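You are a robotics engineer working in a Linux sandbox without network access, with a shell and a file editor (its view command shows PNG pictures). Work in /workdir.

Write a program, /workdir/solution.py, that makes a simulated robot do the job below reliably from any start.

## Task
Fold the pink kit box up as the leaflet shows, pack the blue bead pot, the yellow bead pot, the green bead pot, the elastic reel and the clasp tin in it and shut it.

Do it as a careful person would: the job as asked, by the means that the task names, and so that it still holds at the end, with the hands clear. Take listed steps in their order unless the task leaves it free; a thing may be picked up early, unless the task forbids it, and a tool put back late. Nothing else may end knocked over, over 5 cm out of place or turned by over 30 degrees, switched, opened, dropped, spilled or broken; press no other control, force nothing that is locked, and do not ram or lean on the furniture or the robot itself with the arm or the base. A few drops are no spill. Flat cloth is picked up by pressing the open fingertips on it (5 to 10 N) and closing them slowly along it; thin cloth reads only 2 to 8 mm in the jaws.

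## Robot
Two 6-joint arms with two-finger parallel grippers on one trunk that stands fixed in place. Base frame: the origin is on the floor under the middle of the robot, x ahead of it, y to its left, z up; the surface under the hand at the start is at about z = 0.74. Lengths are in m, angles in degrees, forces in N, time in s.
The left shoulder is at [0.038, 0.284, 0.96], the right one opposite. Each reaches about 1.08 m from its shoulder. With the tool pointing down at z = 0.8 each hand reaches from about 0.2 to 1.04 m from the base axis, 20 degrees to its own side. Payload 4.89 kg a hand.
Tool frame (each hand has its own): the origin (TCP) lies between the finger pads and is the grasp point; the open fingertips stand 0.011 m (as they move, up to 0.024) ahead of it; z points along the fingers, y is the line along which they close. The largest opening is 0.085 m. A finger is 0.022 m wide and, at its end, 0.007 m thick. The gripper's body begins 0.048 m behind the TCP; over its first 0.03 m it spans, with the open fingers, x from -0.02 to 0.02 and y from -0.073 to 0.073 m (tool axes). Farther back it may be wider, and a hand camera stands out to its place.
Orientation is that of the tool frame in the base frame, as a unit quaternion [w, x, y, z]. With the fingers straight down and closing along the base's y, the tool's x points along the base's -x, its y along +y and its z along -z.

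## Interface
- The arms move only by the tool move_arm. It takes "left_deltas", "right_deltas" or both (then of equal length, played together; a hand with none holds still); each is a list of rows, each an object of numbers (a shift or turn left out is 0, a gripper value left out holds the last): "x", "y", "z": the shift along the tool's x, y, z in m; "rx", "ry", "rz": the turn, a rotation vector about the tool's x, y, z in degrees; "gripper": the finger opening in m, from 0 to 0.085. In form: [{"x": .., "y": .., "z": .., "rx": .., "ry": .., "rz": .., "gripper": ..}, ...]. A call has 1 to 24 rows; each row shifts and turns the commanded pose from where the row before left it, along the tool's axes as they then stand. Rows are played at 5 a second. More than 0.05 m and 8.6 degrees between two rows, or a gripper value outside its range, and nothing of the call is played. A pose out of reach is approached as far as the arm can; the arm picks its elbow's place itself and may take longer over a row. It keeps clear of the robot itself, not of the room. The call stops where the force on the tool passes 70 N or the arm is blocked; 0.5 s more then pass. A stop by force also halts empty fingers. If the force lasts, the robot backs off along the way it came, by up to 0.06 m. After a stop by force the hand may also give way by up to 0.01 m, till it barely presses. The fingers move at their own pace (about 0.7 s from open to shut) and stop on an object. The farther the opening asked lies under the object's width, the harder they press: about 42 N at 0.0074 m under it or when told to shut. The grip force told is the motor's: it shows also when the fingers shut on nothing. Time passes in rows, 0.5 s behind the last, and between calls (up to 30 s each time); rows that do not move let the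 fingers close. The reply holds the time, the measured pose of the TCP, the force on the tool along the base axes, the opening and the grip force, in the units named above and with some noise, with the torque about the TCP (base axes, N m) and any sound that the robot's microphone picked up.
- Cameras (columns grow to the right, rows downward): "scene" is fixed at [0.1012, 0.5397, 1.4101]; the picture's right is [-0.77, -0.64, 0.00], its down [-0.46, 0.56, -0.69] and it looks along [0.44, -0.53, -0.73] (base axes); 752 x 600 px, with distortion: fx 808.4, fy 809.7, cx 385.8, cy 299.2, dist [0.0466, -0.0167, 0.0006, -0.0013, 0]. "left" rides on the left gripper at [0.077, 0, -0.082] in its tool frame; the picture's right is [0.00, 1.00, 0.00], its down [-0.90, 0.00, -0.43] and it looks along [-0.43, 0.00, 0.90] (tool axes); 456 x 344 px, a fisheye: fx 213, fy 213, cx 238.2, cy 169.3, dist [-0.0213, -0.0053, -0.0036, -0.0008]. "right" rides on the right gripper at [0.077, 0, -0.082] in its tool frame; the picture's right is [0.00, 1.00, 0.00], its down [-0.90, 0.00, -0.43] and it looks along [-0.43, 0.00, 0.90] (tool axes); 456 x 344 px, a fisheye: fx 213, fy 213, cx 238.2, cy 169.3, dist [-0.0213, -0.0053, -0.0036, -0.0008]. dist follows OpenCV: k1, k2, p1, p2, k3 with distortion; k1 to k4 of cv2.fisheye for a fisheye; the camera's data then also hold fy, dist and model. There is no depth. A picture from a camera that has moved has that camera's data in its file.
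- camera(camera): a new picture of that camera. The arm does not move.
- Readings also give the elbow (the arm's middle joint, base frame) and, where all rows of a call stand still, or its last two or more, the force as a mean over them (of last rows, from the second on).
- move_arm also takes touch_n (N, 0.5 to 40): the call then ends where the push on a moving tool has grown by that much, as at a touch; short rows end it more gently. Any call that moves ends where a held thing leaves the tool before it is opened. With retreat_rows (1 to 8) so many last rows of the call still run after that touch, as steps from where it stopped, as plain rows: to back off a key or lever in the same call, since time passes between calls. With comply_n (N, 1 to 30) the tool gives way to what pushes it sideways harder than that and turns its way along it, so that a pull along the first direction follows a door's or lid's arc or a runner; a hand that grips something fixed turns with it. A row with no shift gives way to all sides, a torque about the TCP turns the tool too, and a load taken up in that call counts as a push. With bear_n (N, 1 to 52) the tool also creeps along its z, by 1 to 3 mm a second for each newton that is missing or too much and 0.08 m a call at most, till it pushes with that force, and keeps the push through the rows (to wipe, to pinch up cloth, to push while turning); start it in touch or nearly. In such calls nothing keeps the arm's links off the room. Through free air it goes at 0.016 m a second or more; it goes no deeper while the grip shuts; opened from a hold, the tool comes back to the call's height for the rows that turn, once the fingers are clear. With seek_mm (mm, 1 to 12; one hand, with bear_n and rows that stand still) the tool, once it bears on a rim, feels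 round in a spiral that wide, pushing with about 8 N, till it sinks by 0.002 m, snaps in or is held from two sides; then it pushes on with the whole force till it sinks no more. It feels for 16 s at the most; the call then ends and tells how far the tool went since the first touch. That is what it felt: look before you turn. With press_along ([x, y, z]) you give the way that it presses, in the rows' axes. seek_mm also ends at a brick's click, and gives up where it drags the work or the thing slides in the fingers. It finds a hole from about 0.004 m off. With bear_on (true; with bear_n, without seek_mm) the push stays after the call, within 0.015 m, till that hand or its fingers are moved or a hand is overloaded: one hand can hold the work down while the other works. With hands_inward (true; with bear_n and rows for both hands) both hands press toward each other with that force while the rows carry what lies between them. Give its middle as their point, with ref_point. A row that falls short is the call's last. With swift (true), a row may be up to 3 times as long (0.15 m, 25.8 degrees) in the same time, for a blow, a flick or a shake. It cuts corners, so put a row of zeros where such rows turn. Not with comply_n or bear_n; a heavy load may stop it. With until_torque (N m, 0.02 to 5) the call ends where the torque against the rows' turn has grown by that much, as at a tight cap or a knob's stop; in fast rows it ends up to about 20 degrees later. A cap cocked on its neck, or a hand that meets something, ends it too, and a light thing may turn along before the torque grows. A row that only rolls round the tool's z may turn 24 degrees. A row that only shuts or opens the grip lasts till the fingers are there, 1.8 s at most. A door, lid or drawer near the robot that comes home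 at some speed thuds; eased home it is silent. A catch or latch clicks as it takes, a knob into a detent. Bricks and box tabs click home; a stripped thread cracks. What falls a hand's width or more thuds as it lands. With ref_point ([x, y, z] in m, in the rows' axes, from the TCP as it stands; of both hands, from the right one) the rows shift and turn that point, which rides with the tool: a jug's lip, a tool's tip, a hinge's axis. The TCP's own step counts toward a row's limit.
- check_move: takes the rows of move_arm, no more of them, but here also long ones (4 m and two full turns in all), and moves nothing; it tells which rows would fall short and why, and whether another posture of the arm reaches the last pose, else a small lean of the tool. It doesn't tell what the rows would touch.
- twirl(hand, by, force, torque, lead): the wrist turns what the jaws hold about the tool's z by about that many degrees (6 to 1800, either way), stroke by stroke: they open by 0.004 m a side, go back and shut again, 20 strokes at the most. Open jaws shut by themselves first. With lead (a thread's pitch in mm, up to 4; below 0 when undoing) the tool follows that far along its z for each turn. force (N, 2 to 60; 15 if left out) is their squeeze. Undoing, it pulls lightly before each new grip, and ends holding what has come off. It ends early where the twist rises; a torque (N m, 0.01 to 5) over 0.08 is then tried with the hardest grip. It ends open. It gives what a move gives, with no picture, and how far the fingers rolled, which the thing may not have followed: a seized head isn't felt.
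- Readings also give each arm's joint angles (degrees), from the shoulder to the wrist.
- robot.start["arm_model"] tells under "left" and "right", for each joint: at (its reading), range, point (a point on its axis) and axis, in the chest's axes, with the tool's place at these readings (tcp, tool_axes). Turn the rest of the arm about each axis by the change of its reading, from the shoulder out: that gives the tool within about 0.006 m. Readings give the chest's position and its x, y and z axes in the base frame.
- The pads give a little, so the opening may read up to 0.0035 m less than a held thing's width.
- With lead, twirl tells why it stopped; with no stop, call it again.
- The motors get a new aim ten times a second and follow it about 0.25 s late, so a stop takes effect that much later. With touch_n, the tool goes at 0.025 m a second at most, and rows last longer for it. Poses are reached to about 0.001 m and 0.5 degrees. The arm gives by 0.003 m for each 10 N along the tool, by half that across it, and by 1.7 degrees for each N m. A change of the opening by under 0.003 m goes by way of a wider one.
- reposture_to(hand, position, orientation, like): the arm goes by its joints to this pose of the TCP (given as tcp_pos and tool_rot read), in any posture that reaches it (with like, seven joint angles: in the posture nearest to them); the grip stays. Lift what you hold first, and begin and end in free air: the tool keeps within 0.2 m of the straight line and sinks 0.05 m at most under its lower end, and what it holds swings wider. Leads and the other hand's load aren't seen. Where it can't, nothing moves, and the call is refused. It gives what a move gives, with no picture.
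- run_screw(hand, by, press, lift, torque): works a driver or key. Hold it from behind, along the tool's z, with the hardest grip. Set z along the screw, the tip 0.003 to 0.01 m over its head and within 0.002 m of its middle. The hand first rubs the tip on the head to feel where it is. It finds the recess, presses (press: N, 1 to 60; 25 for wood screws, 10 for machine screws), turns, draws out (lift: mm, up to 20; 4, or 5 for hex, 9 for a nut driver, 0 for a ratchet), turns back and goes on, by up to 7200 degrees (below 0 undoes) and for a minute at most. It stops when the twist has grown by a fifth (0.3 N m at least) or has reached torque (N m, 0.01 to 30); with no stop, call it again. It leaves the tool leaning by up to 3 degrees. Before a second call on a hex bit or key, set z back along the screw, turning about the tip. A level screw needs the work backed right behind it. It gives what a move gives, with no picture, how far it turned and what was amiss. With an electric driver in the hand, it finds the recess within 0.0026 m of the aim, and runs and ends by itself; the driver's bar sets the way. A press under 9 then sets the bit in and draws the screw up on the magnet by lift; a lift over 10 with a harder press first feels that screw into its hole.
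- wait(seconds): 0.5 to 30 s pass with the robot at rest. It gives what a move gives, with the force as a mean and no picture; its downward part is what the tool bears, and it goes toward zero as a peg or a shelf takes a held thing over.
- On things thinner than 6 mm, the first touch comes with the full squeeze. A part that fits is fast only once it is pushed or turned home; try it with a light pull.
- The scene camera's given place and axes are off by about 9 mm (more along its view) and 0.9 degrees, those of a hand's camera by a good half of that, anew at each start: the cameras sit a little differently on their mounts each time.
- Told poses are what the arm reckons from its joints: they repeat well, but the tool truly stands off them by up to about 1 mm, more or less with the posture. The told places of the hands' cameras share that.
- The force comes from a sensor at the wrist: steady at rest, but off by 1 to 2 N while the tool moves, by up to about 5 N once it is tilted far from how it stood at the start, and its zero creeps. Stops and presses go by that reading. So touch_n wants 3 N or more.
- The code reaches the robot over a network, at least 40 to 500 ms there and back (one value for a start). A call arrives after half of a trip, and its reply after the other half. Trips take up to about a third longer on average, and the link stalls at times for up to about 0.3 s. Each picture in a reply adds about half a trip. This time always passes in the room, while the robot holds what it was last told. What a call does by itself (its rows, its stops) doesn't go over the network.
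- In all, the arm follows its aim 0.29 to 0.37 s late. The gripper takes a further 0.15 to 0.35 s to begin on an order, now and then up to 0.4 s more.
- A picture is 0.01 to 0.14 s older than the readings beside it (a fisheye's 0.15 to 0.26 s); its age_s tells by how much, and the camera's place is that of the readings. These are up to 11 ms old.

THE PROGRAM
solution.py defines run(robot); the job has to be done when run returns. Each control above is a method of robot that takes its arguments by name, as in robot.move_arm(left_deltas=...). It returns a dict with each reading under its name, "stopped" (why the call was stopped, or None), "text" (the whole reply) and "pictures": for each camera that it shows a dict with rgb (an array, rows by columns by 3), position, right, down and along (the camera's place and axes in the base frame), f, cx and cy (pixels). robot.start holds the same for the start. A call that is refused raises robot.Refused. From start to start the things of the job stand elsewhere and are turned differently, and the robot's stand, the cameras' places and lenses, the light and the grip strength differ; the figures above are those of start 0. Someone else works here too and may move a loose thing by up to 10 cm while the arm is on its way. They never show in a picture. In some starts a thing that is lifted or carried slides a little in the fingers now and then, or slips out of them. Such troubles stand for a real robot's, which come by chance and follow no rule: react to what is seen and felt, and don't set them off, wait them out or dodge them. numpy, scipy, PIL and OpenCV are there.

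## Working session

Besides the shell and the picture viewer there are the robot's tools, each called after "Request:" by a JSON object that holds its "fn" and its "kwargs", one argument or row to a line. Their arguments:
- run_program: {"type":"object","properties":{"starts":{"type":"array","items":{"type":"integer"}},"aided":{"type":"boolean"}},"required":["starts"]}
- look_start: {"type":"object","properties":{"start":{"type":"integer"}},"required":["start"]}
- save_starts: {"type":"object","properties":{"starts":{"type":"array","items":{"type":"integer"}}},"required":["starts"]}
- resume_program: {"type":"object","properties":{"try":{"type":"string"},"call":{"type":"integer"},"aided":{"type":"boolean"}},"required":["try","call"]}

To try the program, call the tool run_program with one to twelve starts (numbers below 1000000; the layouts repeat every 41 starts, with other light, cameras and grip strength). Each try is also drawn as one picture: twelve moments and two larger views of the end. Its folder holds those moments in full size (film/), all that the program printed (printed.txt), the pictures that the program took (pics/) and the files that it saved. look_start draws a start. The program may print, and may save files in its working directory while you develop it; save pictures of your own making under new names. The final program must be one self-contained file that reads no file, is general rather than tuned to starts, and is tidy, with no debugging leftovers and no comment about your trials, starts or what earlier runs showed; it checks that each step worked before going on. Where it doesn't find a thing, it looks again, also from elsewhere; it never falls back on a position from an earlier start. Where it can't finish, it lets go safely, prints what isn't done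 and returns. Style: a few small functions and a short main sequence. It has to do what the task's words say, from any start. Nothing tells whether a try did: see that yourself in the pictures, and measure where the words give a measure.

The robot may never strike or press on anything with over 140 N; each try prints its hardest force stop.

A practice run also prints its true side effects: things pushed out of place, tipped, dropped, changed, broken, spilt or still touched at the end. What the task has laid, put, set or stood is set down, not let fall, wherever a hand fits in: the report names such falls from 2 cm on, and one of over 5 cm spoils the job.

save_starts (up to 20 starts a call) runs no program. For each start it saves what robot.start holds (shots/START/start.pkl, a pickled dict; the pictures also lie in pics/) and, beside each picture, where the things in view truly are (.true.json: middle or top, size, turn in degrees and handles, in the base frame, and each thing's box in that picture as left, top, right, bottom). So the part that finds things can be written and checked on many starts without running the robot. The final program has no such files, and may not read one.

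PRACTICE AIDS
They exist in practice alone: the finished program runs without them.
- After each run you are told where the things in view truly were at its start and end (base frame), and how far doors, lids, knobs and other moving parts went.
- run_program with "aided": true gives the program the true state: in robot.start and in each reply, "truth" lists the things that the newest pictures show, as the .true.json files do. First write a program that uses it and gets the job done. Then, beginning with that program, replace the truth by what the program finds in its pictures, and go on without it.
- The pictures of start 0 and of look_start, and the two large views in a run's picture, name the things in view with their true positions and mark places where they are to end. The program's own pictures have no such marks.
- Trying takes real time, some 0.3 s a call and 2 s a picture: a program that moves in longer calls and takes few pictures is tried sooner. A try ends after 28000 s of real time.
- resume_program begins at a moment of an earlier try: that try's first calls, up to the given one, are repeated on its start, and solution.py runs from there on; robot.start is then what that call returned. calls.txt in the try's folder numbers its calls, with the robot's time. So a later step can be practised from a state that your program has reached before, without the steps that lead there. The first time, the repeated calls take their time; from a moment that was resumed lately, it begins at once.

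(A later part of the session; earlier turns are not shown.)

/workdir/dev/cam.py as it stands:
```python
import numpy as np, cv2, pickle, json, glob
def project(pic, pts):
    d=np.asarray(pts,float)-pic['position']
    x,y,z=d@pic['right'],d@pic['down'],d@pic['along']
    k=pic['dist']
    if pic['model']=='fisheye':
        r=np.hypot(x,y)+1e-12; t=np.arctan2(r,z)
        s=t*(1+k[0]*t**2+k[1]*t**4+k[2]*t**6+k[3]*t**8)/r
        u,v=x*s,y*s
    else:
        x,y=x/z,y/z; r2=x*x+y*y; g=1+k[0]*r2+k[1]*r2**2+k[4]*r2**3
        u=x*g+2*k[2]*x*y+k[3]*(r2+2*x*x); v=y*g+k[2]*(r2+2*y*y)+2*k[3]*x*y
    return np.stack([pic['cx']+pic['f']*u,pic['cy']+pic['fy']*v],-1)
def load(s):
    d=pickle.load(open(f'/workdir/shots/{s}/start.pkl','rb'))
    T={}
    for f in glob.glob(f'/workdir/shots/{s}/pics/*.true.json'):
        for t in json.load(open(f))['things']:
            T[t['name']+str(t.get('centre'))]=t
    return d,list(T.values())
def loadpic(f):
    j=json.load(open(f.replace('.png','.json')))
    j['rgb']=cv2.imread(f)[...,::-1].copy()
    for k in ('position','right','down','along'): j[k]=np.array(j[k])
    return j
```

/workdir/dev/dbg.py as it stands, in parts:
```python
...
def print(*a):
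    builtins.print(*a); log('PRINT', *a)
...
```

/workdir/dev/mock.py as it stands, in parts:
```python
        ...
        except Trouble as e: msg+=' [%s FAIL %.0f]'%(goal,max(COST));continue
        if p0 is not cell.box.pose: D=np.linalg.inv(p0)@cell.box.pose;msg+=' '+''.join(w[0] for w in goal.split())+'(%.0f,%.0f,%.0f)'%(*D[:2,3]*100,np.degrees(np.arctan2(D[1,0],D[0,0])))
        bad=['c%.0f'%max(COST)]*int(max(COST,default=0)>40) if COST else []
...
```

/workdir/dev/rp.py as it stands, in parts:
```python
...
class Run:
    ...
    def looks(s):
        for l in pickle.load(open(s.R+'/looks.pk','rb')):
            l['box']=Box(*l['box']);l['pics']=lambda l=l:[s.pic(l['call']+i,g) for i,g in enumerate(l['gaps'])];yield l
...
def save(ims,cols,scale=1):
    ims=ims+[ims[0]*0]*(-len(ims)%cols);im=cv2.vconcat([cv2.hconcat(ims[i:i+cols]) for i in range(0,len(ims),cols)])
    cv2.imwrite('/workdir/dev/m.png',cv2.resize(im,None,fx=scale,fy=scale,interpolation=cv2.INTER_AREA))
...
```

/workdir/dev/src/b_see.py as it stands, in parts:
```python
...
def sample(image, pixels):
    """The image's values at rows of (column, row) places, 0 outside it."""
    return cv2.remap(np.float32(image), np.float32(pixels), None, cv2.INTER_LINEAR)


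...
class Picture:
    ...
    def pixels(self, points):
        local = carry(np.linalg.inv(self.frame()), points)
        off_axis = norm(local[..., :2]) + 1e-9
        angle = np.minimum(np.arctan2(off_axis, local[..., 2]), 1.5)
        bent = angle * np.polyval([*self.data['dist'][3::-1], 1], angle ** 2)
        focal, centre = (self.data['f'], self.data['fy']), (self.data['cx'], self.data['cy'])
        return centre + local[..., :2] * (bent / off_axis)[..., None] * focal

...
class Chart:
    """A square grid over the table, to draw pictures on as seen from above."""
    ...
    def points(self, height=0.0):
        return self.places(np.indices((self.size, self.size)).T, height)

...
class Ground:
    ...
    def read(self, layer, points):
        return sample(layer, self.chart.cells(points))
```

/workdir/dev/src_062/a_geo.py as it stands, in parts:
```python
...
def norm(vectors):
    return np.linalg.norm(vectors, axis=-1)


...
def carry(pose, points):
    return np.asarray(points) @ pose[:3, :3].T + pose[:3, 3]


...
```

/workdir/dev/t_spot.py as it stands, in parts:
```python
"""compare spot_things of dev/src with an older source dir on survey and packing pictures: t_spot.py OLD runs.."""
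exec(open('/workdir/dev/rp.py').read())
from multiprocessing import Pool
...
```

Request:
{"fn": "run_program", "kwargs": {
  "starts": [39,42,46,61,62,65,69,73],
  "aided": true
}}

```text
start 39: the program ran to its end; ended at 1040 s after 509 calls; force stops 0; side effects: kit pot yellow was dropped, not set down; kit reel was dropped, not set down; bead pot was let fall 8 cm into its place; elastic reel was let fall 10 cm into its place; picture: runs/064_start39/film.png
truly, at the start (base frame, m): pink kit box middle [0.603, 0.077, 0.741], turned 114.0 degrees; bead pot middle [0.792, -0.02, 0.748], turned -158.0 degrees; pink kit box inside top [0.602, 0.077, 0.743], turned 114.0 degrees; bead pot middle [0.863, 0.057, 0.748], turned 68.0 degrees; bead pot middle [0.719, -0.066, 0.748], turned -161.0 degrees; elastic reel middle [0.62, -0.121, 0.748], turned -136.0 degrees; clasp tin middle [0.524, -0.144, 0.748], turned -60.0 degrees; leaflet middle [0.847, -0.238, 0.873], turned -138.0 degrees; pink kit box right side middle [0.563, 0.171, 0.741], turned to -0.0 degrees (shut 90.0, open 0.0); pink kit box right front ear middle [0.661, 0.213, 0.741], turned to -0.0 degrees (shut 90.0, open 0.0); pink kit box left back ear middle [0.547, -0.058, 0.741], turned to 0.0 degrees (shut 90.0, open 0.0); pink kit box right back ear middle [0.466, 0.128, 0.741], turned to 0.0 degrees (shut 90.0, open 0.0); pink kit box left lid wing middle [0.446, -0.091, 0.741], turned to 0.0 degrees (shut 90.0, open 0.0); pink kit box left side middle [0.644, -0.016, 0.741], turned to -0.0 degrees (shut 90.0, open 0.0); pink kit box front wall middle [0.701, 0.12, 0.741], turned to -0.0 degrees (shut 90.0, open 0.0); pink kit box wall top middle [0.727, 0.131, 0.741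], turned to -0.0 degrees (shut 90.0, open 0.0)
truly, at the end (base frame, m): 
truly, parts that move: pink kit box right side turns from 90 (shut) to 0 (open) degrees: -0 at the start, -0 to 146.6 on the way, 89.7 at the end; pink kit box right front ear turns from 90 (shut) to 0 (open) degrees: -0 at the start, -27.9 to 172 on the way, 89.6 at the end; pink kit box left back ear turns from 90 (shut) to 0 (open) degrees: 0 at the start, -46 to 169.6 on the way, 89.4 at the end; pink kit box right back ear turns from 90 (shut) to 0 (open) degrees: 0 at the start, -27.9 to 172 on the way, 89.9 at the end; pink kit box left lid wing turns from 90 (shut) to 0 (open) degrees: 0 at the start, 0 to 153.2 on the way, 90.9 at the end; pink kit box left side turns from 90 (shut) to 0 (open) degrees: -0 at the start, -0 to 151 on the way, 90 at the end; pink kit box front wall turns from 90 (shut) to 0 (open) degrees: -0 at the start, -0.1 to 90.6 on the way, 89.5 at the end; pink kit box wall top turns from 90 (shut) to 0 (open) degrees: -0 at the start, -0 to 97.9 on the way, 82 at the end
blue bead pot packed: the blue bead pot has slipped out
yellow bead pot packed: the yellow bead pot has slipped out
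yellow bead pot packed: the yellow bead pot is not to be seen
yellow bead pot packed: the yellow bead pot is not to be seen
yellow bead pot packed: the yellow bead pot is not to be seen
yellow bead pot packed: the yellow bead pot is not to be seen
yellow bead pot packed: the yellow bead pot is not to be seen
green bead pot packed: the green bead pot has slipped out
elastic reel packed: the elastic reel has slipped out
clasp tin packed: the clasp tin has slipped out
The box is packed and shut.

start 42: the program ran to its end; ended at 1063 s after 480 calls; force stops 0; side effects: kit pot blue was dropped, not set down; kit pot green was dropped, not set down; kit tin was dropped, not set down; bead pot was let fall 10 cm into its place; bead pot was let fall 10 cm into its place; clasp tin was let fall 21 cm into its place; picture: runs/064_start42/film.png
truly, at the start (base frame, m): pink kit box middle [0.341, 0.008, 0.741], turned -180.0 degrees; bead pot middle [0.466, 0.201, 0.748], turned -145.0 degrees; pink kit box inside top [0.341, 0.007, 0.743], turned -180.0 degrees; bead pot middle [0.553, 0.153, 0.748], turned -145.0 degrees; bead pot middle [0.556, -0.137, 0.748], turned 127.0 degrees; elastic reel middle [0.523, -0.021, 0.748], turned -111.0 degrees; clasp tin middle [0.534, -0.232, 0.748], turned -153.0 degrees; pink kit box left lid wing middle [0.433, -0.203, 0.741], turned to 0.0 degrees (shut 90.0, open 0.0); pink kit box left front ear middle [0.443, 0.116, 0.741], turned to -0.0 degrees (shut 90.0, open 0.0); pink kit box left back ear middle [0.443, -0.098, 0.741], turned to 0.0 degrees (shut 90.0, open 0.0); leaflet middle [0.714, -0.028, 0.873], turned -87.0 degrees; pink kit box lid middle [0.342, -0.2, 0.741], turned to 0.0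 degrees (shut 90.0, open 0.0); orange t-shirt middle [0.437, 0.424, 0.77], its own corners (two of the hem, then the upper outer ends) [[0.455, 0.416, 0.745], [0.421, 0.475, 0.745], [0.399, 0.511, 0.749], [0.503, 0.351, 0.745]], the middle of its top edge [0.437, 0.539, 0.745], 24% lying open; pink kit box inner wall middle [0.341, 0.171, 0.741], turned to 0.0 degrees (shut 90.0, open 0.0); pink kit box lid flap middle [0.342, -0.297, 0.741], turned to 0.0 degrees (shut 90.0, open 0.0); pink kit box wall top middle [0.341, 0.143, 0.741], turned to -0.0 degrees (shut 90.0, open 0.0)
truly, at the end (base frame, m): pink kit box inside top [0.384, 0.065, 0.743], turned -178.0 degrees; orange t-shirt middle [0.437, 0.424, 0.77], its own corners (two of the hem, then the upper outer ends) [[0.455, 0.416, 0.745], [0.421, 0.475, 0.745], [0.399, 0.511, 0.749], [0.503, 0.351, 0.745]], the middle of its top edge [0.437, 0.539, 0.745], 24% lying open; grey basket middle [0.43, 0.44, 0.76], turned -90.0 degrees; pink kit box wall top middle [0.38, 0.145, 0.792], turned to 82.7 degrees (shut 90.0, open 0.0); pink kit box front wall middle [0.38, 0.149, 0.767], turned to 89.5 degrees (shut 90.0, open 0.0); pink kit box inner wall middle [0.381, 0.142, 0.768], turned to 96.4 degrees (shut 90.0, open 0.0); pink kit box lid flap middle [0.381, 0.137, 0.772], turned to 87.4 degrees (shut 90.0, open 0.0)
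truly, parts that move: pink kit box left lid wing turns from 90 (shut) to 0 (open) degrees: 0 at the start, 0 to 157.7 on the way, 87.9 at the end; pink kit box left front ear turns from 90 (shut) to 0 (open) degrees: -0 at the start, -38 to 169.7 on the way, 89.6 at the end; pink kit box left back ear turns from 90 (shut) to 0 (open) degrees: 0 at the start, -37.9 to 168.5 on the way, 89.4 at the end; pink kit box lid turns from 90 (shut) to 0 (open) degrees: 0 at the start, -1.3 to 92.2 on the way, 92.2 at the end; pink kit box inner wall turns from 90 (shut) to 0 (open) degrees: 0 at the start, 0 to 101.9 on the way, 96.4 at the end; pink kit box lid flap turns from 90 (shut) to 0 (open) degrees: 0 at the start, 0 to 142.1 on the way, 87.4 at the end; pink kit box wall top turns from 90 (shut) to 0 (open) degrees: -0 at the start, -0 to 97.3 on the way, 82.7 at the end; pink kit box front wall turns from 90 (shut) to 0 (open) degrees: -0 at the start, -0.2 to 90.5 on the way, 89.5 at the end
blue bead pot packed: the blue bead pot has slipped out
blue bead pot packed: the blue bead pot is not to be seen
blue bead pot packed: the blue bead pot is not to be seen
blue bead pot packed: the blue bead pot is not to be seen
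yellow bead pot packed: the yellow bead pot has slipped out
green bead pot packed: the green bead pot has slipped out
elastic reel packed: the elastic reel has slipped out
clasp tin packed: the clasp tin has slipped out
clasp tin packed: the clasp tin does not come down where it should
The box is packed and shut.

start 46: the program ran to its end; ended at 931 s after 382 calls; force stops 0; side effects: kit pot green was dropped, not set down; kit tin was dropped, not set down; bead pot was let fall 23 cm into its place; clasp tin was let fall 7 cm into its place; picture: runs/064_start46/film.png
truly, at the start (base frame, m): pink kit box middle [0.329, 0.001, 0.741], turned -178.0 degrees; bead pot middle [0.538, 0.217, 0.748], turned -121.0 degrees; pink kit box inside top [0.329, -0.001, 0.743], turned -178.0 degrees; bead pot middle [0.54, 0.302, 0.748], turned 74.0 degrees; bead pot middle [0.548, -0.155, 0.748], turned 107.0 degrees; elastic reel middle [0.553, 0.075, 0.748], turned -115.0 degrees; clasp tin middle [0.521, -0.085, 0.748], turned -1.0 degrees; leaflet middle [0.738, 0.024, 0.873], turned -85.0 degrees; orange t-shirt middle [0.437, 0.474, 0.77], its own corners (two of the hem, then the upper outer ends) [[0.455, 0.466, 0.745], [0.421, 0.525, 0.745], [0.399, 0.561, 0.749], [0.503, 0.401, 0.745]], the middle of its top edge [0.437, 0.589, 0.745], 24% lying open; grey basket middle [0.43, 0.49, 0.76], turned -90.0 degrees; pink kit box left lid wing middle [0.427, -0.208, 0.741], turned to 0.0 degrees (shut 90.0, open 0.0); pink kit box left back ear middle [0.433, -0.102, 0.741], turned to 0.0 degrees (shut 90.0, open 0.0); pink kit box left side middle [0.43, 0.004, 0.741], turned to -0.0 degrees (shut 90.0, open 0.0); pink kit box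 lid middle [0.335, -0.207, 0.741], turned to -0.0 degrees (shut 90.0, open 0.0); pink kit box lid flap middle [0.338, -0.304, 0.741], turned to -0.0 degrees (shut 90.0, open 0.0); pink kit box left front ear middle [0.427, 0.111, 0.741], turned to -0.0 degrees (shut 90.0, open 0.0)
truly, at the end (base frame, m): pink kit box middle [0.392, 0.056, 0.741], turned 180.0 degrees; pink kit box inside top [0.392, 0.055, 0.743], turned 180.0 degrees; orange t-shirt middle [0.437, 0.474, 0.77], its own corners (two of the hem, then the upper outer ends) [[0.455, 0.466, 0.745], [0.421, 0.525, 0.745], [0.399, 0.561, 0.749], [0.503, 0.401, 0.745]], the middle of its top edge [0.437, 0.589, 0.745], 24% lying open; grey basket middle [0.43, 0.49, 0.76], turned -90.0 degrees; pink kit box wall top middle [0.392, 0.135, 0.792], turned to 83.4 degrees (shut 90.0, open 0.0); pink kit box front wall middle [0.392, 0.138, 0.767], turned to 89.5 degrees (shut 90.0, open 0.0); pink kit box lid flap middle [0.392, 0.127, 0.773], turned to 87.6 degrees (shut 90.0, open 0.0); pink kit box inner wall middle [0.392, 0.131, 0.768], turned to 95.8 degrees (shut 90.0, open 0.0)
truly, parts that move: pink kit box left lid wing turns from 90 (shut) to 0 (open) degrees: 0 at the start, 0 to 152.2 on the way, 90.9 at the end; pink kit box left back ear turns from 90 (shut) to 0 (open) degrees: 0 at the start, -32.8 to 167.3 on the way, 89.5 at the end; pink kit box left side turns from 90 (shut) to 0 (open) degrees: -0 at the start, -0 to 147.9 on the way, 91.5 at the end; pink kit box lid turns from 90 (shut) to 0 (open) degrees: -0 at the start, -0 to 92 on the way, 92 at the end; pink kit box lid flap turns from 90 (shut) to 0 (open) degrees: -0 at the start, -0 to 143.4 on the way, 87.6 at the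 end; pink kit box left front ear turns from 90 (shut) to 0 (open) degrees: -0 at the start, -32.9 to 168.2 on the way, 89.6 at the end; pink kit box inner wall turns from 90 (shut) to 0 (open) degrees: -0 at the start, -0 to 99.7 on the way, 95.8 at the end; pink kit box wall top turns from 90 (shut) to 0 (open) degrees: -0 at the start, -0 to 97.6 on the way, 83.4 at the end
blue bead pot packed: the blue bead pot has slipped out
yellow bead pot packed: the yellow bead pot has slipped out
green bead pot packed: the green bead pot has slipped out
elastic reel packed: the elastic reel has slipped out
elastic reel packed: the elastic reel first had to be drawn into the open
clasp tin packed: the clasp tin first had to be drawn into the open
clasp tin packed: the clasp tin has slipped out
The box is packed and shut.

start 61: the program ran to its end; ended at 905 s after 424 calls; force stops 0; side effects: kit tin was dropped, not set down; kit pot yellow was dropped, not set down; kit pot green was dropped, not set down; kit reel was dropped, not set down; bead pot was let fall 10 cm into its place; bead pot was let fall 10 cm into its place; picture: runs/064_start61/film.png
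truly, at the start (base frame, m): pink kit box middle [0.374, -0.128, 0.741], turned 157.0 degrees; bead pot middle [0.583, 0.01, 0.748], turned -156.0 degrees; pink kit box inside top [0.373, -0.13, 0.743], turned 157.0 degrees; bead pot middle [0.67, 0.179, 0.748], turned 4.0 degrees; bead pot middle [0.522, 0.073, 0.748], turned -93.0 degrees; elastic reel middle [0.588, -0.11, 0.748], turned -115.0 degrees; clasp tin middle [0.596, -0.256, 0.748], turned 135.0 degrees; orange t-shirt middle [0.487, 0.324, 0.77], its own corners (two of the hem, then the upper outer ends) [[0.505, 0.316, 0.745], [0.471, 0.375, 0.745], [0.449, 0.411, 0.749], [0.553, 0.251, 0.745]], the middle of its top edge [0.487, 0.439, 0.745], 24% lying open; pink kit box inner wall middle [0.437, 0.023, 0.741], turned to -0.0 degrees (shut 90.0, open 0.0); leaflet middle [0.781, -0.103, 0.873], turned -90.0 degrees; pink kit box left front ear middle [0.509, -0.068, 0.741], turned to -0.0 degrees (shut 90.0, open 0.0); pink kit box wall top middle [0.426, -0.003, 0.741], turned to -0.0 degrees (shut 90.0, open 0.0); grey basket middle [0.48, 0.34, 0.76], turned -90.0 degrees; pink kit box front wall middle [0.415, -0.029, 0.741], turned to -0.0 degrees (shut 90.0, open 0.0); pink kit box left back ear middle [0.427, -0.265, 0.741], turned to 0.0 degrees (shut 90.0, open 0.0); pink kit box left lid wing middle [0.377, -0.358, 0.741], turned to 0.0 degrees (shut 90.0, open 0.0)
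truly, at the end (base frame, m): pink kit box middle [0.373, 0.042, 0.741], turned -176.0 degrees; pink kit box inside top [0.373, 0.04, 0.743], turned -176.0 degrees; orange t-shirt middle [0.487, 0.324, 0.77], its own corners (two of the hem, then the upper outer ends) [[0.505, 0.316, 0.745], [0.471, 0.375, 0.745], [0.449, 0.411, 0.749], [0.553, 0.251, 0.745]], the middle of its top edge [0.487, 0.439, 0.745], 24% lying open; grey basket middle [0.48, 0.34, 0.76], turned -90.0 degrees; pink kit box wall top middle [0.368, 0.12, 0.792], turned to 82.3 degrees (shut 90.0, open 0.0); pink kit box front wall middle [0.367, 0.124, 0.767], turned to 89.5 degrees (shut 90.0, open 0.0); pink kit box inner wall middle [0.368, 0.117, 0.768], turned to 96.8 degrees (shut 90.0, open 0.0); pink kit box lid flap middle [0.368, 0.112, 0.77], turned to 86.8 degrees (shut 90.0, open 0.0)
truly, parts that move: pink kit box inner wall turns from 90 (shut) to 0 (open) degrees: -0 at the start, -0 to 99.6 on the way, 96.8 at the end; pink kit box left front ear turns from 90 (shut) to 0 (open) degrees: -0 at the start, -37.2 to 168.1 on the way, 89.6 at the end; pink kit box wall top turns from 90 (shut) to 0 (open) degrees: -0 at the start, -0 to 96.9 on the way, 82.3 at the end; pink kit box front wall turns from 90 (shut) to 0 (open) degrees: -0 at the start, -0.2 to 90.5 on the way, 89.5 at the end; pink kit box left back ear turns from 90 (shut) to 0 (open) degrees: 0 at the start, -37.2 to 166 on the way, 89.4 at the end; pink kit box left lid wing turns from 90 (shut) to 0 (open) degrees: 0 at the start, 0 to 152.4 on the way, 91 at the end; pink kit box right front ear turns from 90 (shut) to 0 (open) degrees: -0 at the start, -30.8 to 168.3 on the way, 89.6 at the end; pink kit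 box lid turns from 90 (shut) to 0 (open) degrees: -0 at the start, -1.5 to 92.9 on the way, 92.9 at the end
blue bead pot packed: the blue bead pot has slipped out
yellow bead pot packed: the yellow bead pot has slipped out
green bead pot packed: the green bead pot has slipped out
elastic reel packed: the elastic reel has slipped out
clasp tin packed: the clasp tin has slipped out
clasp tin packed: the clasp tin first had to be drawn into the open
clasp tin packed: the clasp tin first had to be drawn into the open
clasp tin packed: the clasp tin first had to be drawn into the open
clasp tin packed: stopped in row 5 (right hand): the force on the tool changed by as much as was asked; the commanded pose now lies on the row's line, as far along as the tool got
clasp tin packed: stopped in row 5 (right hand): the force on the tool changed by as much as was asked; the commanded pose now lies on the row's line, as far along as the tool got
The box is packed and shut.

start 62: the program ran to its end; ended at 1344 s after 789 calls; force stops 1, the hardest at 70 N; side effects: kit pot blue was dropped, not set down; kit pot yellow was dropped, not set down; kit reel was dropped, not set down; kit tin was dropped, not set down; bead pot was let fall 9 cm into its place; bead pot was let fall 8 cm into its place; picture: runs/064_start62/film.png
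truly, at the start (base frame, m): pink kit box middle [0.419, 0.199, 0.741], turned 156.0 degrees; bead pot middle [0.591, 0.299, 0.748], turned -67.0 degrees; pink kit box inside top [0.419, 0.198, 0.743], turned 156.0 degrees; bead pot middle [0.603, 0.146, 0.748], turned 123.0 degrees; bead pot middle [0.688, -0.118, 0.748], turned -16.0 degrees; elastic reel middle [0.595, 0.061, 0.748], turned -142.0 degrees; clasp tin middle [0.499, -0.111, 0.748], turned -156.0 degrees; pink kit box inner wall middle [0.487, 0.348, 0.741], turned to 0.0 degrees (shut 90.0, open 0.0); pink kit box wall top middle [0.475, 0.322, 0.741], turned to -0.0 degrees (shut 90.0, open 0.0); orange t-shirt middle [0.487, 0.524, 0.77], its own corners (two of the hem, then the upper outer ends) [[0.505, 0.516, 0.745], [0.471, 0.575, 0.745], [0.449, 0.611, 0.749], [0.553, 0.451, 0.745]], the middle of its top edge [0.487, 0.639, 0.745], 24% lying open; pink kit box front wall middle [0.464, 0.296, 0.741], turned to -0.0 degrees (shut 90.0, open 0.0); pink kit box left front ear middle [0.556, 0.255, 0.741], turned to -0.0 degrees (shut 90.0, open 0.0); grey basket middle [0.48, 0.54, 0.76], turned -90.0 degrees; pink kit box right front ear middle [0.371, 0.339, 0.741], turned to -0.0 degrees (shut 90.0, open 0.0); pink kit box left side middle [0.512, 0.157, 0.741], turned to -0.0 degrees (shut 90.0, open 0.0); pink kit box right side middle [0.327, 0.241, 0.741], turned to -0.0 degrees (shut 90.0, open 0.0)
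truly, at the end (base frame, m): pink kit box middle [0.359, 0.262, 0.741], turned 166.0 degrees; pink kit box inside top [0.358, 0.261, 0.743], turned 166.0 degrees; bead pot middle [0.427, 0.105, 0.748], turned 56.0 degrees; pink kit box wall top middle [0.377, 0.339, 0.792], turned to 82.8 degrees (shut 90.0, open 0.0); pink kit box front wall middle [0.378, 0.342, 0.767], turned to 89.5 degrees (shut 90.0, open 0.0); pink kit box inner wall middle [0.376, 0.335, 0.768], turned to 96.3 degrees (shut 90.0, open 0.0); pink kit box lid flap middle [0.375, 0.331, 0.769], turned to 86.5 degrees (shut 90.0, open 0.0); pink kit box lid middle [0.357, 0.256, 0.79], turned to 93.3 degrees (shut 90.0, open 0.0); orange t-shirt middle [0.487, 0.524, 0.77], its own corners (two of the hem, then the upper outer ends) [[0.505, 0.516, 0.745], [0.471, 0.575, 0.745], [0.449, 0.611, 0.749], [0.553, 0.451, 0.745]], the middle of its top edge [0.487, 0.639, 0.745], 24% lying open; pink kit box left lid wing middle [0.428, 0.241, 0.771], turned to 88.6 degrees (shut 90.0, open 0.0); pink kit box right lid wing middle [0.288, 0.275, 0.771], turned to 91.7 degrees (shut 90.0, open 0.0); pink kit box left side middle [0.433, 0.244, 0.767], turned to 89.5 degrees (shut 90.0, open 0.0); grey basket middle [0.48, 0.54, 0.76], turned -90.0 degrees; pink kit box right side middle [0.284, 0.281, 0.767], turned to 89.5 degrees (shut 90.0, open 0.0); pink kit box back wall middle [0.339, 0.182, 0.767], turned to 87.5 degrees (shut 90.0, open 0.0)
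truly, parts that move: pink kit box inner wall turns from 90 (shut) to 0 (open) degrees: 0 at the start, 0 to 99.9 on the way, 96.3 at the end; pink kit box wall top turns from 90 (shut) to 0 (open) degrees: -0 at the start, -0 to 96.9 on the way, 82.8 at the end; pink kit box front wall turns from 90 (shut) to 0 (open) degrees: -0 at the start, -0.1 to 90.5 on the way, 89.5 at the end; pink kit box left front ear turns from 90 (shut) to 0 (open) degrees: -0 at the start, -27.4 to 169.2 on the way, 89.6 at the end; pink kit box right front ear turns from 90 (shut) to 0 (open) degrees: -0 at the start, -28.1 to 167.9 on the way, 89.6 at the end; pink kit box left side turns from 90 (shut) to 0 (open) degrees: -0 at the start, -0 to 146 on the way, 89.5 at the end; pink kit box right side turns from 90 (shut) to 0 (open) degrees: -0 at the start, -0 to 146.8 on the way, 89.5 at the end; pink kit box left lid wing turns from 90 (shut) to 0 (open) degrees: 0 at the start, 0 to 153.2 on the way, 88.6 at the end
blue bead pot packed: the fingers missed the blue bead pot
blue bead pot packed: the blue bead pot has slipped out
blue bead pot packed: the blue bead pot is not to be seen
blue bead pot packed: the blue bead pot is not to be seen
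blue bead pot packed: the blue bead pot is not to be seen
blue bead pot packed: the blue bead pot is not to be seen
yellow bead pot packed: the yellow bead pot has slipped out
green bead pot packed: the green bead pot has slipped out
green bead pot packed: the green bead pot does not come down where it should
green bead pot packed: the green bead pot does not come down where it should
green bead pot packed: the green bead pot does not come down where it should
green bead pot packed: the green bead pot does not come down where it should
green bead pot packed: the green bead pot does not come down where it should
elastic reel packed: the elastic reel has slipped out
elastic reel packed: the elastic reel is not to be seen
elastic reel packed: the elastic reel is not to be seen
elastic reel packed: the elastic reel is not to be seen
elastic reel packed: the elastic reel is not to be seen
elastic reel packed: the elastic reel is not to be seen
clasp tin packed: the clasp tin has slipped out
clasp tin packed: the clasp tin does not come down where it should
clasp tin packed: the clasp tin is not to be seen
clasp tin packed: the clasp tin is not to be seen
lid shut: stopped in row 2 (left hand): the force on the tool passed its limit at 70 N (the readings are from after the stop); the commanded pose is now the measured one
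The box is packed and shut.

start 65: the program ran to its end; ended at 795 s after 373 calls; force stops 0; side effects: kit tin was dropped, not set down; clasp tin was let fall 8 cm into its place; picture: runs/064_start65/film.png
truly, at the start (base frame, m): pink kit box middle [0.723, 0.017, 0.741], turned 142.0 degrees; bead pot middle [0.955, 0.126, 0.748], turned -141.0 degrees; pink kit box inside top [0.722, 0.015, 0.743], turned 142.0 degrees; bead pot middle [0.96, -0.017, 0.748], turned 66.0 degrees; bead pot middle [0.878, -0.056, 0.748], turned -97.0 degrees; elastic reel middle [0.836, -0.129, 0.748], turned -118.0 degrees; clasp tin middle [0.786, -0.219, 0.748], turned -24.0 degrees; pink kit box left lid wing middle [0.663, -0.206, 0.741], turned to 0.0 degrees (shut 90.0, open 0.0); pink kit box lid flap middle [0.534, -0.223, 0.741], turned to -0.0 degrees (shut 90.0, open 0.0); pink kit box lid middle [0.594, -0.147, 0.741], turned to 0.0 degrees (shut 90.0, open 0.0); pink kit box left back ear middle [0.737, -0.13, 0.741], turned to 0.0 degrees (shut 90.0, open 0.0); pink kit box back wall middle [0.656, -0.067, 0.741], turned to -0.0 degrees (shut 90.0, open 0.0); pink kit box right lid wing middle [0.52, -0.093, 0.741], turned to 0.0 degrees (shut 90.0, open 0.0); pink kit box right side middle [0.643, 0.08, 0.741], turned to -0.0 degrees (shut 90.0, open 0.0); pink kit box right front ear middle [0.709, 0.164, 0.741], turned to -0.0 degrees (shut 90.0, open 0.0); leaflet middle [1.0, -0.257, 0.873], turned -131.0 degrees
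truly, at the end (base frame, m): pink kit box middle [0.653, 0.027, 0.741], turned 143.0 degrees
truly, parts that move: pink kit box left lid wing turns from 90 (shut) to 0 (open) degrees: 0 at the start, 0 to 150.5 on the way, 89.9 at the end; pink kit box lid flap turns from 90 (shut) to 0 (open) degrees: -0 at the start, -0 to 141.8 on the way, 86.2 at the end; pink kit box lid turns from 90 (shut) to 0 (open) degrees: 0 at the start, -0.2 to 93.5 on the way, 93.5 at the end; pink kit box left back ear turns from 90 (shut) to 0 (open) degrees: 0 at the start, -27.9 to 169.4 on the way, 89.5 at the end; pink kit box back wall turns from 90 (shut) to 0 (open) degrees: -0 at the start, -0.1 to 36 on the way, 35 at the end; pink kit box right lid wing turns from 90 (shut) to 0 (open) degrees: 0 at the start, 0 to 151.6 on the way, 90.6 at the end; pink kit box right side turns from 90 (shut) to 0 (open) degrees: -0 at the start, -0 to 146.7 on the way, 89.7 at the end; pink kit box right front ear turns from 90 (shut) to 0 (open) degrees: -0 at the start, -27.9 to 168.4 on the way, 89.6 at the end
blue bead pot packed: the blue bead pot has slipped out
yellow bead pot packed: the yellow bead pot has slipped out
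green bead pot packed: the green bead pot has slipped out
elastic reel packed: the elastic reel has slipped out
clasp tin packed: the clasp tin has slipped out
The box is packed and shut.

start 69: the program ran to its end; ended at 885 s after 407 calls; force stops 0; side effects: kit pot yellow was dropped, not set down; kit reel was dropped, not set down; bead pot was let fall 9 cm into its place; elastic reel was let fall 8 cm into its place; picture: runs/064_start69/film.png
truly, at the start (base frame, m): pink kit box middle [0.363, -0.027, 0.741], turned 172.0 degrees; bead pot middle [0.592, 0.108, 0.748], turned 180.0 degrees; pink kit box inside top [0.363, -0.029, 0.743], turned 172.0 degrees; bead pot middle [0.61, -0.055, 0.748], turned 173.0 degrees; bead pot middle [0.7, 0.228, 0.748], turned -138.0 degrees; elastic reel middle [0.583, -0.134, 0.748], turned 122.0 degrees; clasp tin middle [0.573, -0.219, 0.748], turned 37.0 degrees; orange t-shirt middle [0.487, 0.424, 0.77], its own corners (two of the hem, then the upper outer ends) [[0.505, 0.417, 0.745], [0.471, 0.475, 0.745], [0.449, 0.511, 0.749], [0.553, 0.351, 0.745]], the middle of its top edge [0.487, 0.539, 0.745], 24% lying open; grey basket middle [0.48, 0.44, 0.76], turned -90.0 degrees; pink kit box left lid wing middle [0.426, -0.249, 0.741], turned to 0.0 degrees (shut 90.0, open 0.0); leaflet middle [0.782, -0.041, 0.873], turned -98.0 degrees; pink kit box left back ear middle [0.45, -0.146, 0.741], turned to 0.0 degrees (shut 90.0, open 0.0)
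truly, at the end (base frame, m): bead pot middle [0.543, -0.021, 0.758], turned -180.0 degrees; orange t-shirt middle [0.487, 0.424, 0.77], its own corners (two of the hem, then the upper outer ends) [[0.505, 0.417, 0.745], [0.471, 0.475, 0.745], [0.449, 0.511, 0.749], [0.553, 0.351, 0.745]], the middle of its top edge [0.487, 0.539, 0.745], 24% lying open; grey basket middle [0.48, 0.44, 0.76], turned -90.0 degrees; pink kit box wall top middle [0.449, 0.105, 0.792], turned to 82.1 degrees (shut 90.0, open 0.0); pink kit box front wall middle [0.449, 0.108, 0.767], turned to 89.5 degrees (shut 90.0, open 0.0); pink kit box inner wall middle [0.448, 0.101, 0.768], turned to 97.0 degrees (shut 90.0, open 0.0); pink kit box lid flap middle [0.448, 0.097, 0.772], turned to 87.5 degrees (shut 90.0, open 0.0)
truly, parts that move: pink kit box left lid wing turns from 90 (shut) to 0 (open) degrees: 0 at the start, 0 to 156.3 on the way, 92.4 at the end; pink kit box left back ear turns from 90 (shut) to 0 (open) degrees: 0 at the start, -41.3 to 168.6 on the way, 89.4 at the end; pink kit box inner wall turns from 90 (shut) to 0 (open) degrees: -0 at the start, -0 to 99.9 on the way, 97 at the end; pink kit box wall top turns from 90 (shut) to 0 (open) degrees: -0 at the start, -0 to 96.9 on the way, 82.1 at the end; pink kit box front wall turns from 90 (shut) to 0 (open) degrees: -0 at the start, -0.2 to 90.5 on the way, 89.5 at the end; pink kit box lid turns from 90 (shut) to 0 (open) degrees: -0 at the start, -1.2 to 92.2 on the way, 92.2 at the end; pink kit box left front ear turns from 90 (shut) to 0 (open) degrees: -0 at the start, -41.3 to 167.2 on the way, 89.6 at the end; pink kit box lid flap turns from 90 (shut) to 0 (open) degrees: -0 at the start, -0 to 146.8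 on the way, 87.5 at the end
blue bead pot packed: the blue bead pot has slipped out
yellow bead pot packed: the yellow bead pot has slipped out
yellow bead pot packed: the fingers missed the yellow bead pot
yellow bead pot packed: the fingers missed the yellow bead pot
yellow bead pot packed: the fingers missed the yellow bead pot
yellow bead pot packed: the fingers missed the yellow bead pot
yellow bead pot packed: the fingers missed the yellow bead pot
green bead pot packed: the green bead pot has slipped out
elastic reel packed: the fingers missed the elastic reel
elastic reel packed: the elastic reel has slipped out
clasp tin packed: the clasp tin has slipped out
clasp tin packed: test drop
The box is packed and shut.

start 73: the program ran to its end; ended at 1287 s after 641 calls; force stops 0; side effects: kit pot blue was dropped, not set down; kit pot yellow was dropped, not set down; kit pot green was dropped, not set down; kit reel was dropped, not set down; kit tin was dropped, not set down; bead pot was let fall 9 cm into its place; picture: runs/064_start73/film.png
truly, at the start (base frame, m): pink kit box middle [0.425, 0.013, 0.741], turned -179.0 degrees; bead pot middle [0.56, 0.255, 0.748], turned 164.0 degrees; pink kit box inside top [0.425, 0.011, 0.743], turned -179.0 degrees; bead pot middle [0.601, 0.151, 0.748], turned -125.0 degrees; bead pot middle [0.597, 0.046, 0.748], turned 159.0 degrees; elastic reel middle [0.632, -0.039, 0.748], turned -80.0 degrees; clasp tin middle [0.632, -0.172, 0.748], turned 91.0 degrees; orange t-shirt middle [0.487, 0.474, 0.77], its own corners (two of the hem, then the upper outer ends) [[0.505, 0.466, 0.745], [0.471, 0.525, 0.745], [0.449, 0.561, 0.749], [0.553, 0.401, 0.745]], the middle of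 its top edge [0.487, 0.589, 0.745], 24% lying open; grey basket middle [0.48, 0.49, 0.76], turned -90.0 degrees; pink kit box left lid wing middle [0.519, -0.197, 0.741], turned to 0.0 degrees (shut 90.0, open 0.0); pink kit box lid middle [0.427, -0.195, 0.741], turned to -0.0 degrees (shut 90.0, open 0.0); pink kit box lid flap middle [0.429, -0.292, 0.741], turned to -0.0 degrees (shut 90.0, open 0.0); pink kit box left back ear middle [0.528, -0.092, 0.741], turned to 0.0 degrees (shut 90.0, open 0.0); pink kit box left front ear middle [0.525, 0.122, 0.741], turned to -0.0 degrees (shut 90.0, open 0.0); pink kit box inner wall middle [0.423, 0.176, 0.741], turned to -0.0 degrees (shut 90.0, open 0.0); pink kit box back wall middle [0.426, -0.094, 0.741], turned to -0.0 degrees (shut 90.0, open 0.0)
truly, at the end (base frame, m): bead pot middle [0.556, 0.107, 0.748], turned -121.0 degrees; orange t-shirt middle [0.487, 0.474, 0.77], its own corners (two of the hem, then the upper outer ends) [[0.505, 0.466, 0.745], [0.471, 0.525, 0.745], [0.449, 0.561, 0.749], [0.553, 0.401, 0.745]], the middle of its top edge [0.487, 0.589, 0.745], 24% lying open; grey basket middle [0.48, 0.49, 0.76], turned -90.0 degrees; pink kit box wall top middle [0.425, 0.103, 0.792], turned to 83.5 degrees (shut 90.0, open 0.0); pink kit box front wall middle [0.424, 0.107, 0.767], turned to 89.5 degrees (shut 90.0, open 0.0); pink kit box inner wall middle [0.425, 0.099, 0.768], turned to 95.6 degrees (shut 90.0, open 0.0); pink kit box lid flap middle [0.425, 0.095, 0.77], turned to 86.8 degrees (shut 90.0, open 0.0)
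truly, parts that move: pink kit box left lid wing turns from 90 (shut) to 0 (open) degrees: 0 at the start, 0 to 152.7 on the way, 91.2 at the end; pink kit box lid turns from 90 (shut) to 0 (open) degrees: -0 at the start, -1.2 to 92.9 on the way, 92.9 at the end; pink kit box lid flap turns from 90 (shut) to 0 (open) degrees: -0 at the start, -0 to 140 on the way, 86.8 at the end; pink kit box left back ear turns from 90 (shut) to 0 (open) degrees: 0 at the start, -27.9 to 169.7 on the way, 89.4 at the end; pink kit box left front ear turns from 90 (shut) to 0 (open) degrees: -0 at the start, -27.9 to 167.2 on the way, 89.6 at the end; pink kit box inner wall turns from 90 (shut) to 0 (open) degrees: -0 at the start, -0 to 100.2 on the way, 95.6 at the end; pink kit box back wall turns from 90 (shut) to 0 (open) degrees: -0 at the start, -0.1 to 37.5 on the way, 36.2 at the end; pink kit box wall top turns from 90 (shut) to 0 (open) degrees: -0 at the start, -0 to 97.5 on the way, 83.5 at the end
blue bead pot packed: the blue bead pot has slipped out
blue bead pot packed: the blue bead pot is not to be seen
blue bead pot packed: the blue bead pot is not to be seen
blue bead pot packed: the blue bead pot is not to be seen
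blue bead pot packed: the blue bead pot is not to be seen
blue bead pot packed: the blue bead pot is not to be seen
yellow bead pot packed: the yellow bead pot has slipped out
yellow bead pot packed: the yellow bead pot does not come down where it should
yellow bead pot packed: the yellow bead pot does not come down where it should
yellow bead pot packed: the yellow bead pot does not come down where it should
yellow bead pot packed: the yellow bead pot does not come down where it should
yellow bead pot packed: the yellow bead pot does not come down where it should
green bead pot packed: the green bead pot has slipped out
green bead pot packed: stopped in row 5 (left hand): the force on the tool changed by as much as was asked; the commanded pose now lies on the row's line, as far along as the tool got
green bead pot packed: stopped in row 5 (left hand): the force on the tool changed by as much as was asked; the commanded pose now lies on the row's line, as far along as the tool got
green bead pot packed: the green bead pot does not come down where it should
green bead pot packed: stopped in row 5 (right hand): the force on the tool changed by as much as was asked; the commanded pose now lies on the row's line, as far along as the tool got
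green bead pot packed: stopped in row 5 (right hand): the force on the tool changed by as much as was asked; the commanded pose now lies on the row's line, as far along as the tool got
elastic reel packed: the elastic reel has slipped out
clasp tin packed: the clasp tin has slipped out
The box is packed and shut.
```

```bash
cd /workdir; for s in 39 42 62 73 69 61; do echo "--- $s"; sed -n '/== blue/,/== lid/p' runs/064_start$s/log.txt | grep -A1 -E 'slipped' | grep -E 'look' | awk '{printf "%s ", $1}'; echo; done; sed -n '/== clasp/,/== lid/p' runs/064_start65/log.txt | cut -c1-90; sed -n '/== lid/,$p' runs/064_start62/log.txt | cut -c1-130
```

```text
--- 39
232 257 412 437 467 
--- 42
224 351 376 402 427 
--- 62
235 361 386 490 647 
--- 73
216 371 471 576 604 
--- 69
218 243 303 336 363 
--- 61
254 279 304 329 355 
== clasp tin packed  call 323 t 690 real 765
  323 choose right spin 0 at [-25.2  11.4] | other tip [25.5 -8.5 22. ] lean [-9.  0.] yaw
  325 note err[-1.2 -2.6 -0.2] cla:1
  328 choose right spin 0 at [-0.  -3.9] | other tip [25.5 -8.5 22. ] lean [-9.  0.] yaw 1
DROP row 10 of 11
  [330] ['travel', 'dev_follow'] heard: thud
PRINT clasp tin packed: the clasp tin has slipped out
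  335 look err[-0.4 -1.7 -0. ]
  335 choose right spin 0 at [-0.1 -4. ] | other tip [25.4 -8.7 22. ] lean [-9.  0.] yaw 1
  337 note err[-0.4 -1.7 -0. ] cla:2
  340 choose right spin 0 at [-0.  -3.9] | other tip [25.4 -8.7 22. ] lean [-9.  0.] yaw 1
  344 look err[ 0.5 -1.1  1. ]
  [346] ['pack', 'lower'] stopped in row 9 (right hand): the force on the tool changed by 
== lid shut  call 349 t 732 real 804
== lid shut  call 754 t 1257 real 1267
  754 choose right spin 0 at [-3.   8.2] | other tip [ 0.  -8.3  5.3] lean [  3. -26.] yaw -91 | cost 29.0 (0.0s)
  757 look err[ 0.7 -0.4 -0.9] moved[ 1.9  3.  -0.9]
  [764] ['shut', 'dev_follow'] stopped in row 2 (left hand): the force on the tool passed its limit at 70 N (the readings are from
PRINT lid shut: stopped in row 2 (left hand): the force on the tool passed its limit at 70 N (the readings are from after the stop
  767 look err[ 0.6  1.5 -0.2] moved[  0.6 -21.2   5.7] wt=82/83 iw=97/96 bw=47/? lid=14/19
  767 choose right spin 0 at [0.  8.2] | other tip [ 0.  -8.3  5.3] lean [  3. -26.] yaw -91 | cost 18.9 (0.0s)
  770 look err[0.7 1.3 0. ]
  787 look err[0.6 0.8 0.1] moved[-0.8 -1.8  0.1] bw=88/? lid=103/93 flap=87/86 lw=90/89
== hands clear  call 787 t 1338 real 1356
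FINAL fw90 wt83 iw96 bw88 lid93 flap86 rs90 rw92 rfe90 rbe87 ls90 lw89 lfe90 lbe88
FINAL 786 b-104,136,8 b-53,-4,11 b8,6,11 c45,3,11 e-24,32,11
PRINT The box is packed and shut.
end real 1360 21:36:44
```

```bash
cd /workdir; cat > /tmp/t1.py <<'E'
exec(open('/workdir/dev/rp.py').read())
ims=[]
for s,c in ((39,257),(42,224),(62,235),(73,216),(69,243),(61,355)):
    r=Run('064_start%d'%s);l=[l for l in r.looks() if l['call']==c-1][0]
    P=l['pics']();mid=carry(l['box'].pose,(0,0,0));p=min(P,key=lambda p:norm(p.told[:3,3]-mid))
    ch=Chart(mid,.17,.001);im=np.uint8(sample(p.data['rgb'][...,::-1],p.pixels(ch.points(.017))))[::-1].copy()
    cv2.putText(im,'%d'%s,(2,16),0,.6,(0,255,255),2);ims+=[im]
    F=np.linalg.inv(l['box'].pose);print(s,sorted({t['name'][0]+'%.0f,%.0f,%.0f'%tuple(carry(F,t['centre'])*1e3) for t in l['items']}))
save(ims,3,1)
E
python3 /tmp/t1.py
```

```text
39 ['b-172,-2,8', 'b-63,-47,21', 'b2,3,11', 'c-148,207,8', 'e-173,111,8']
42 ['b-168,199,8', 'b-171,-91,8', 'b-22,-10,11', 'c-145,294,8', 'e-138,82,8']
62 ['b-179,16,8', 'b-335,246,8', 'b4,5,11', 'c-151,292,8', 'e-195,100,8']
73 ['b-172,-18,8', 'b-181,-122,8', 'b3,6,11', 'c-197,202,8', 'e-203,69,8']
69 ['b-105,32,18', 'b-226,-237,8', 'b5,4,11', 'c-165,224,8', 'e-162,139,8']
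61 ['b-38,2,11', 'b2,-3,11', 'b42,2,11', 'c20,46,11', 'e2,-45,11']
```

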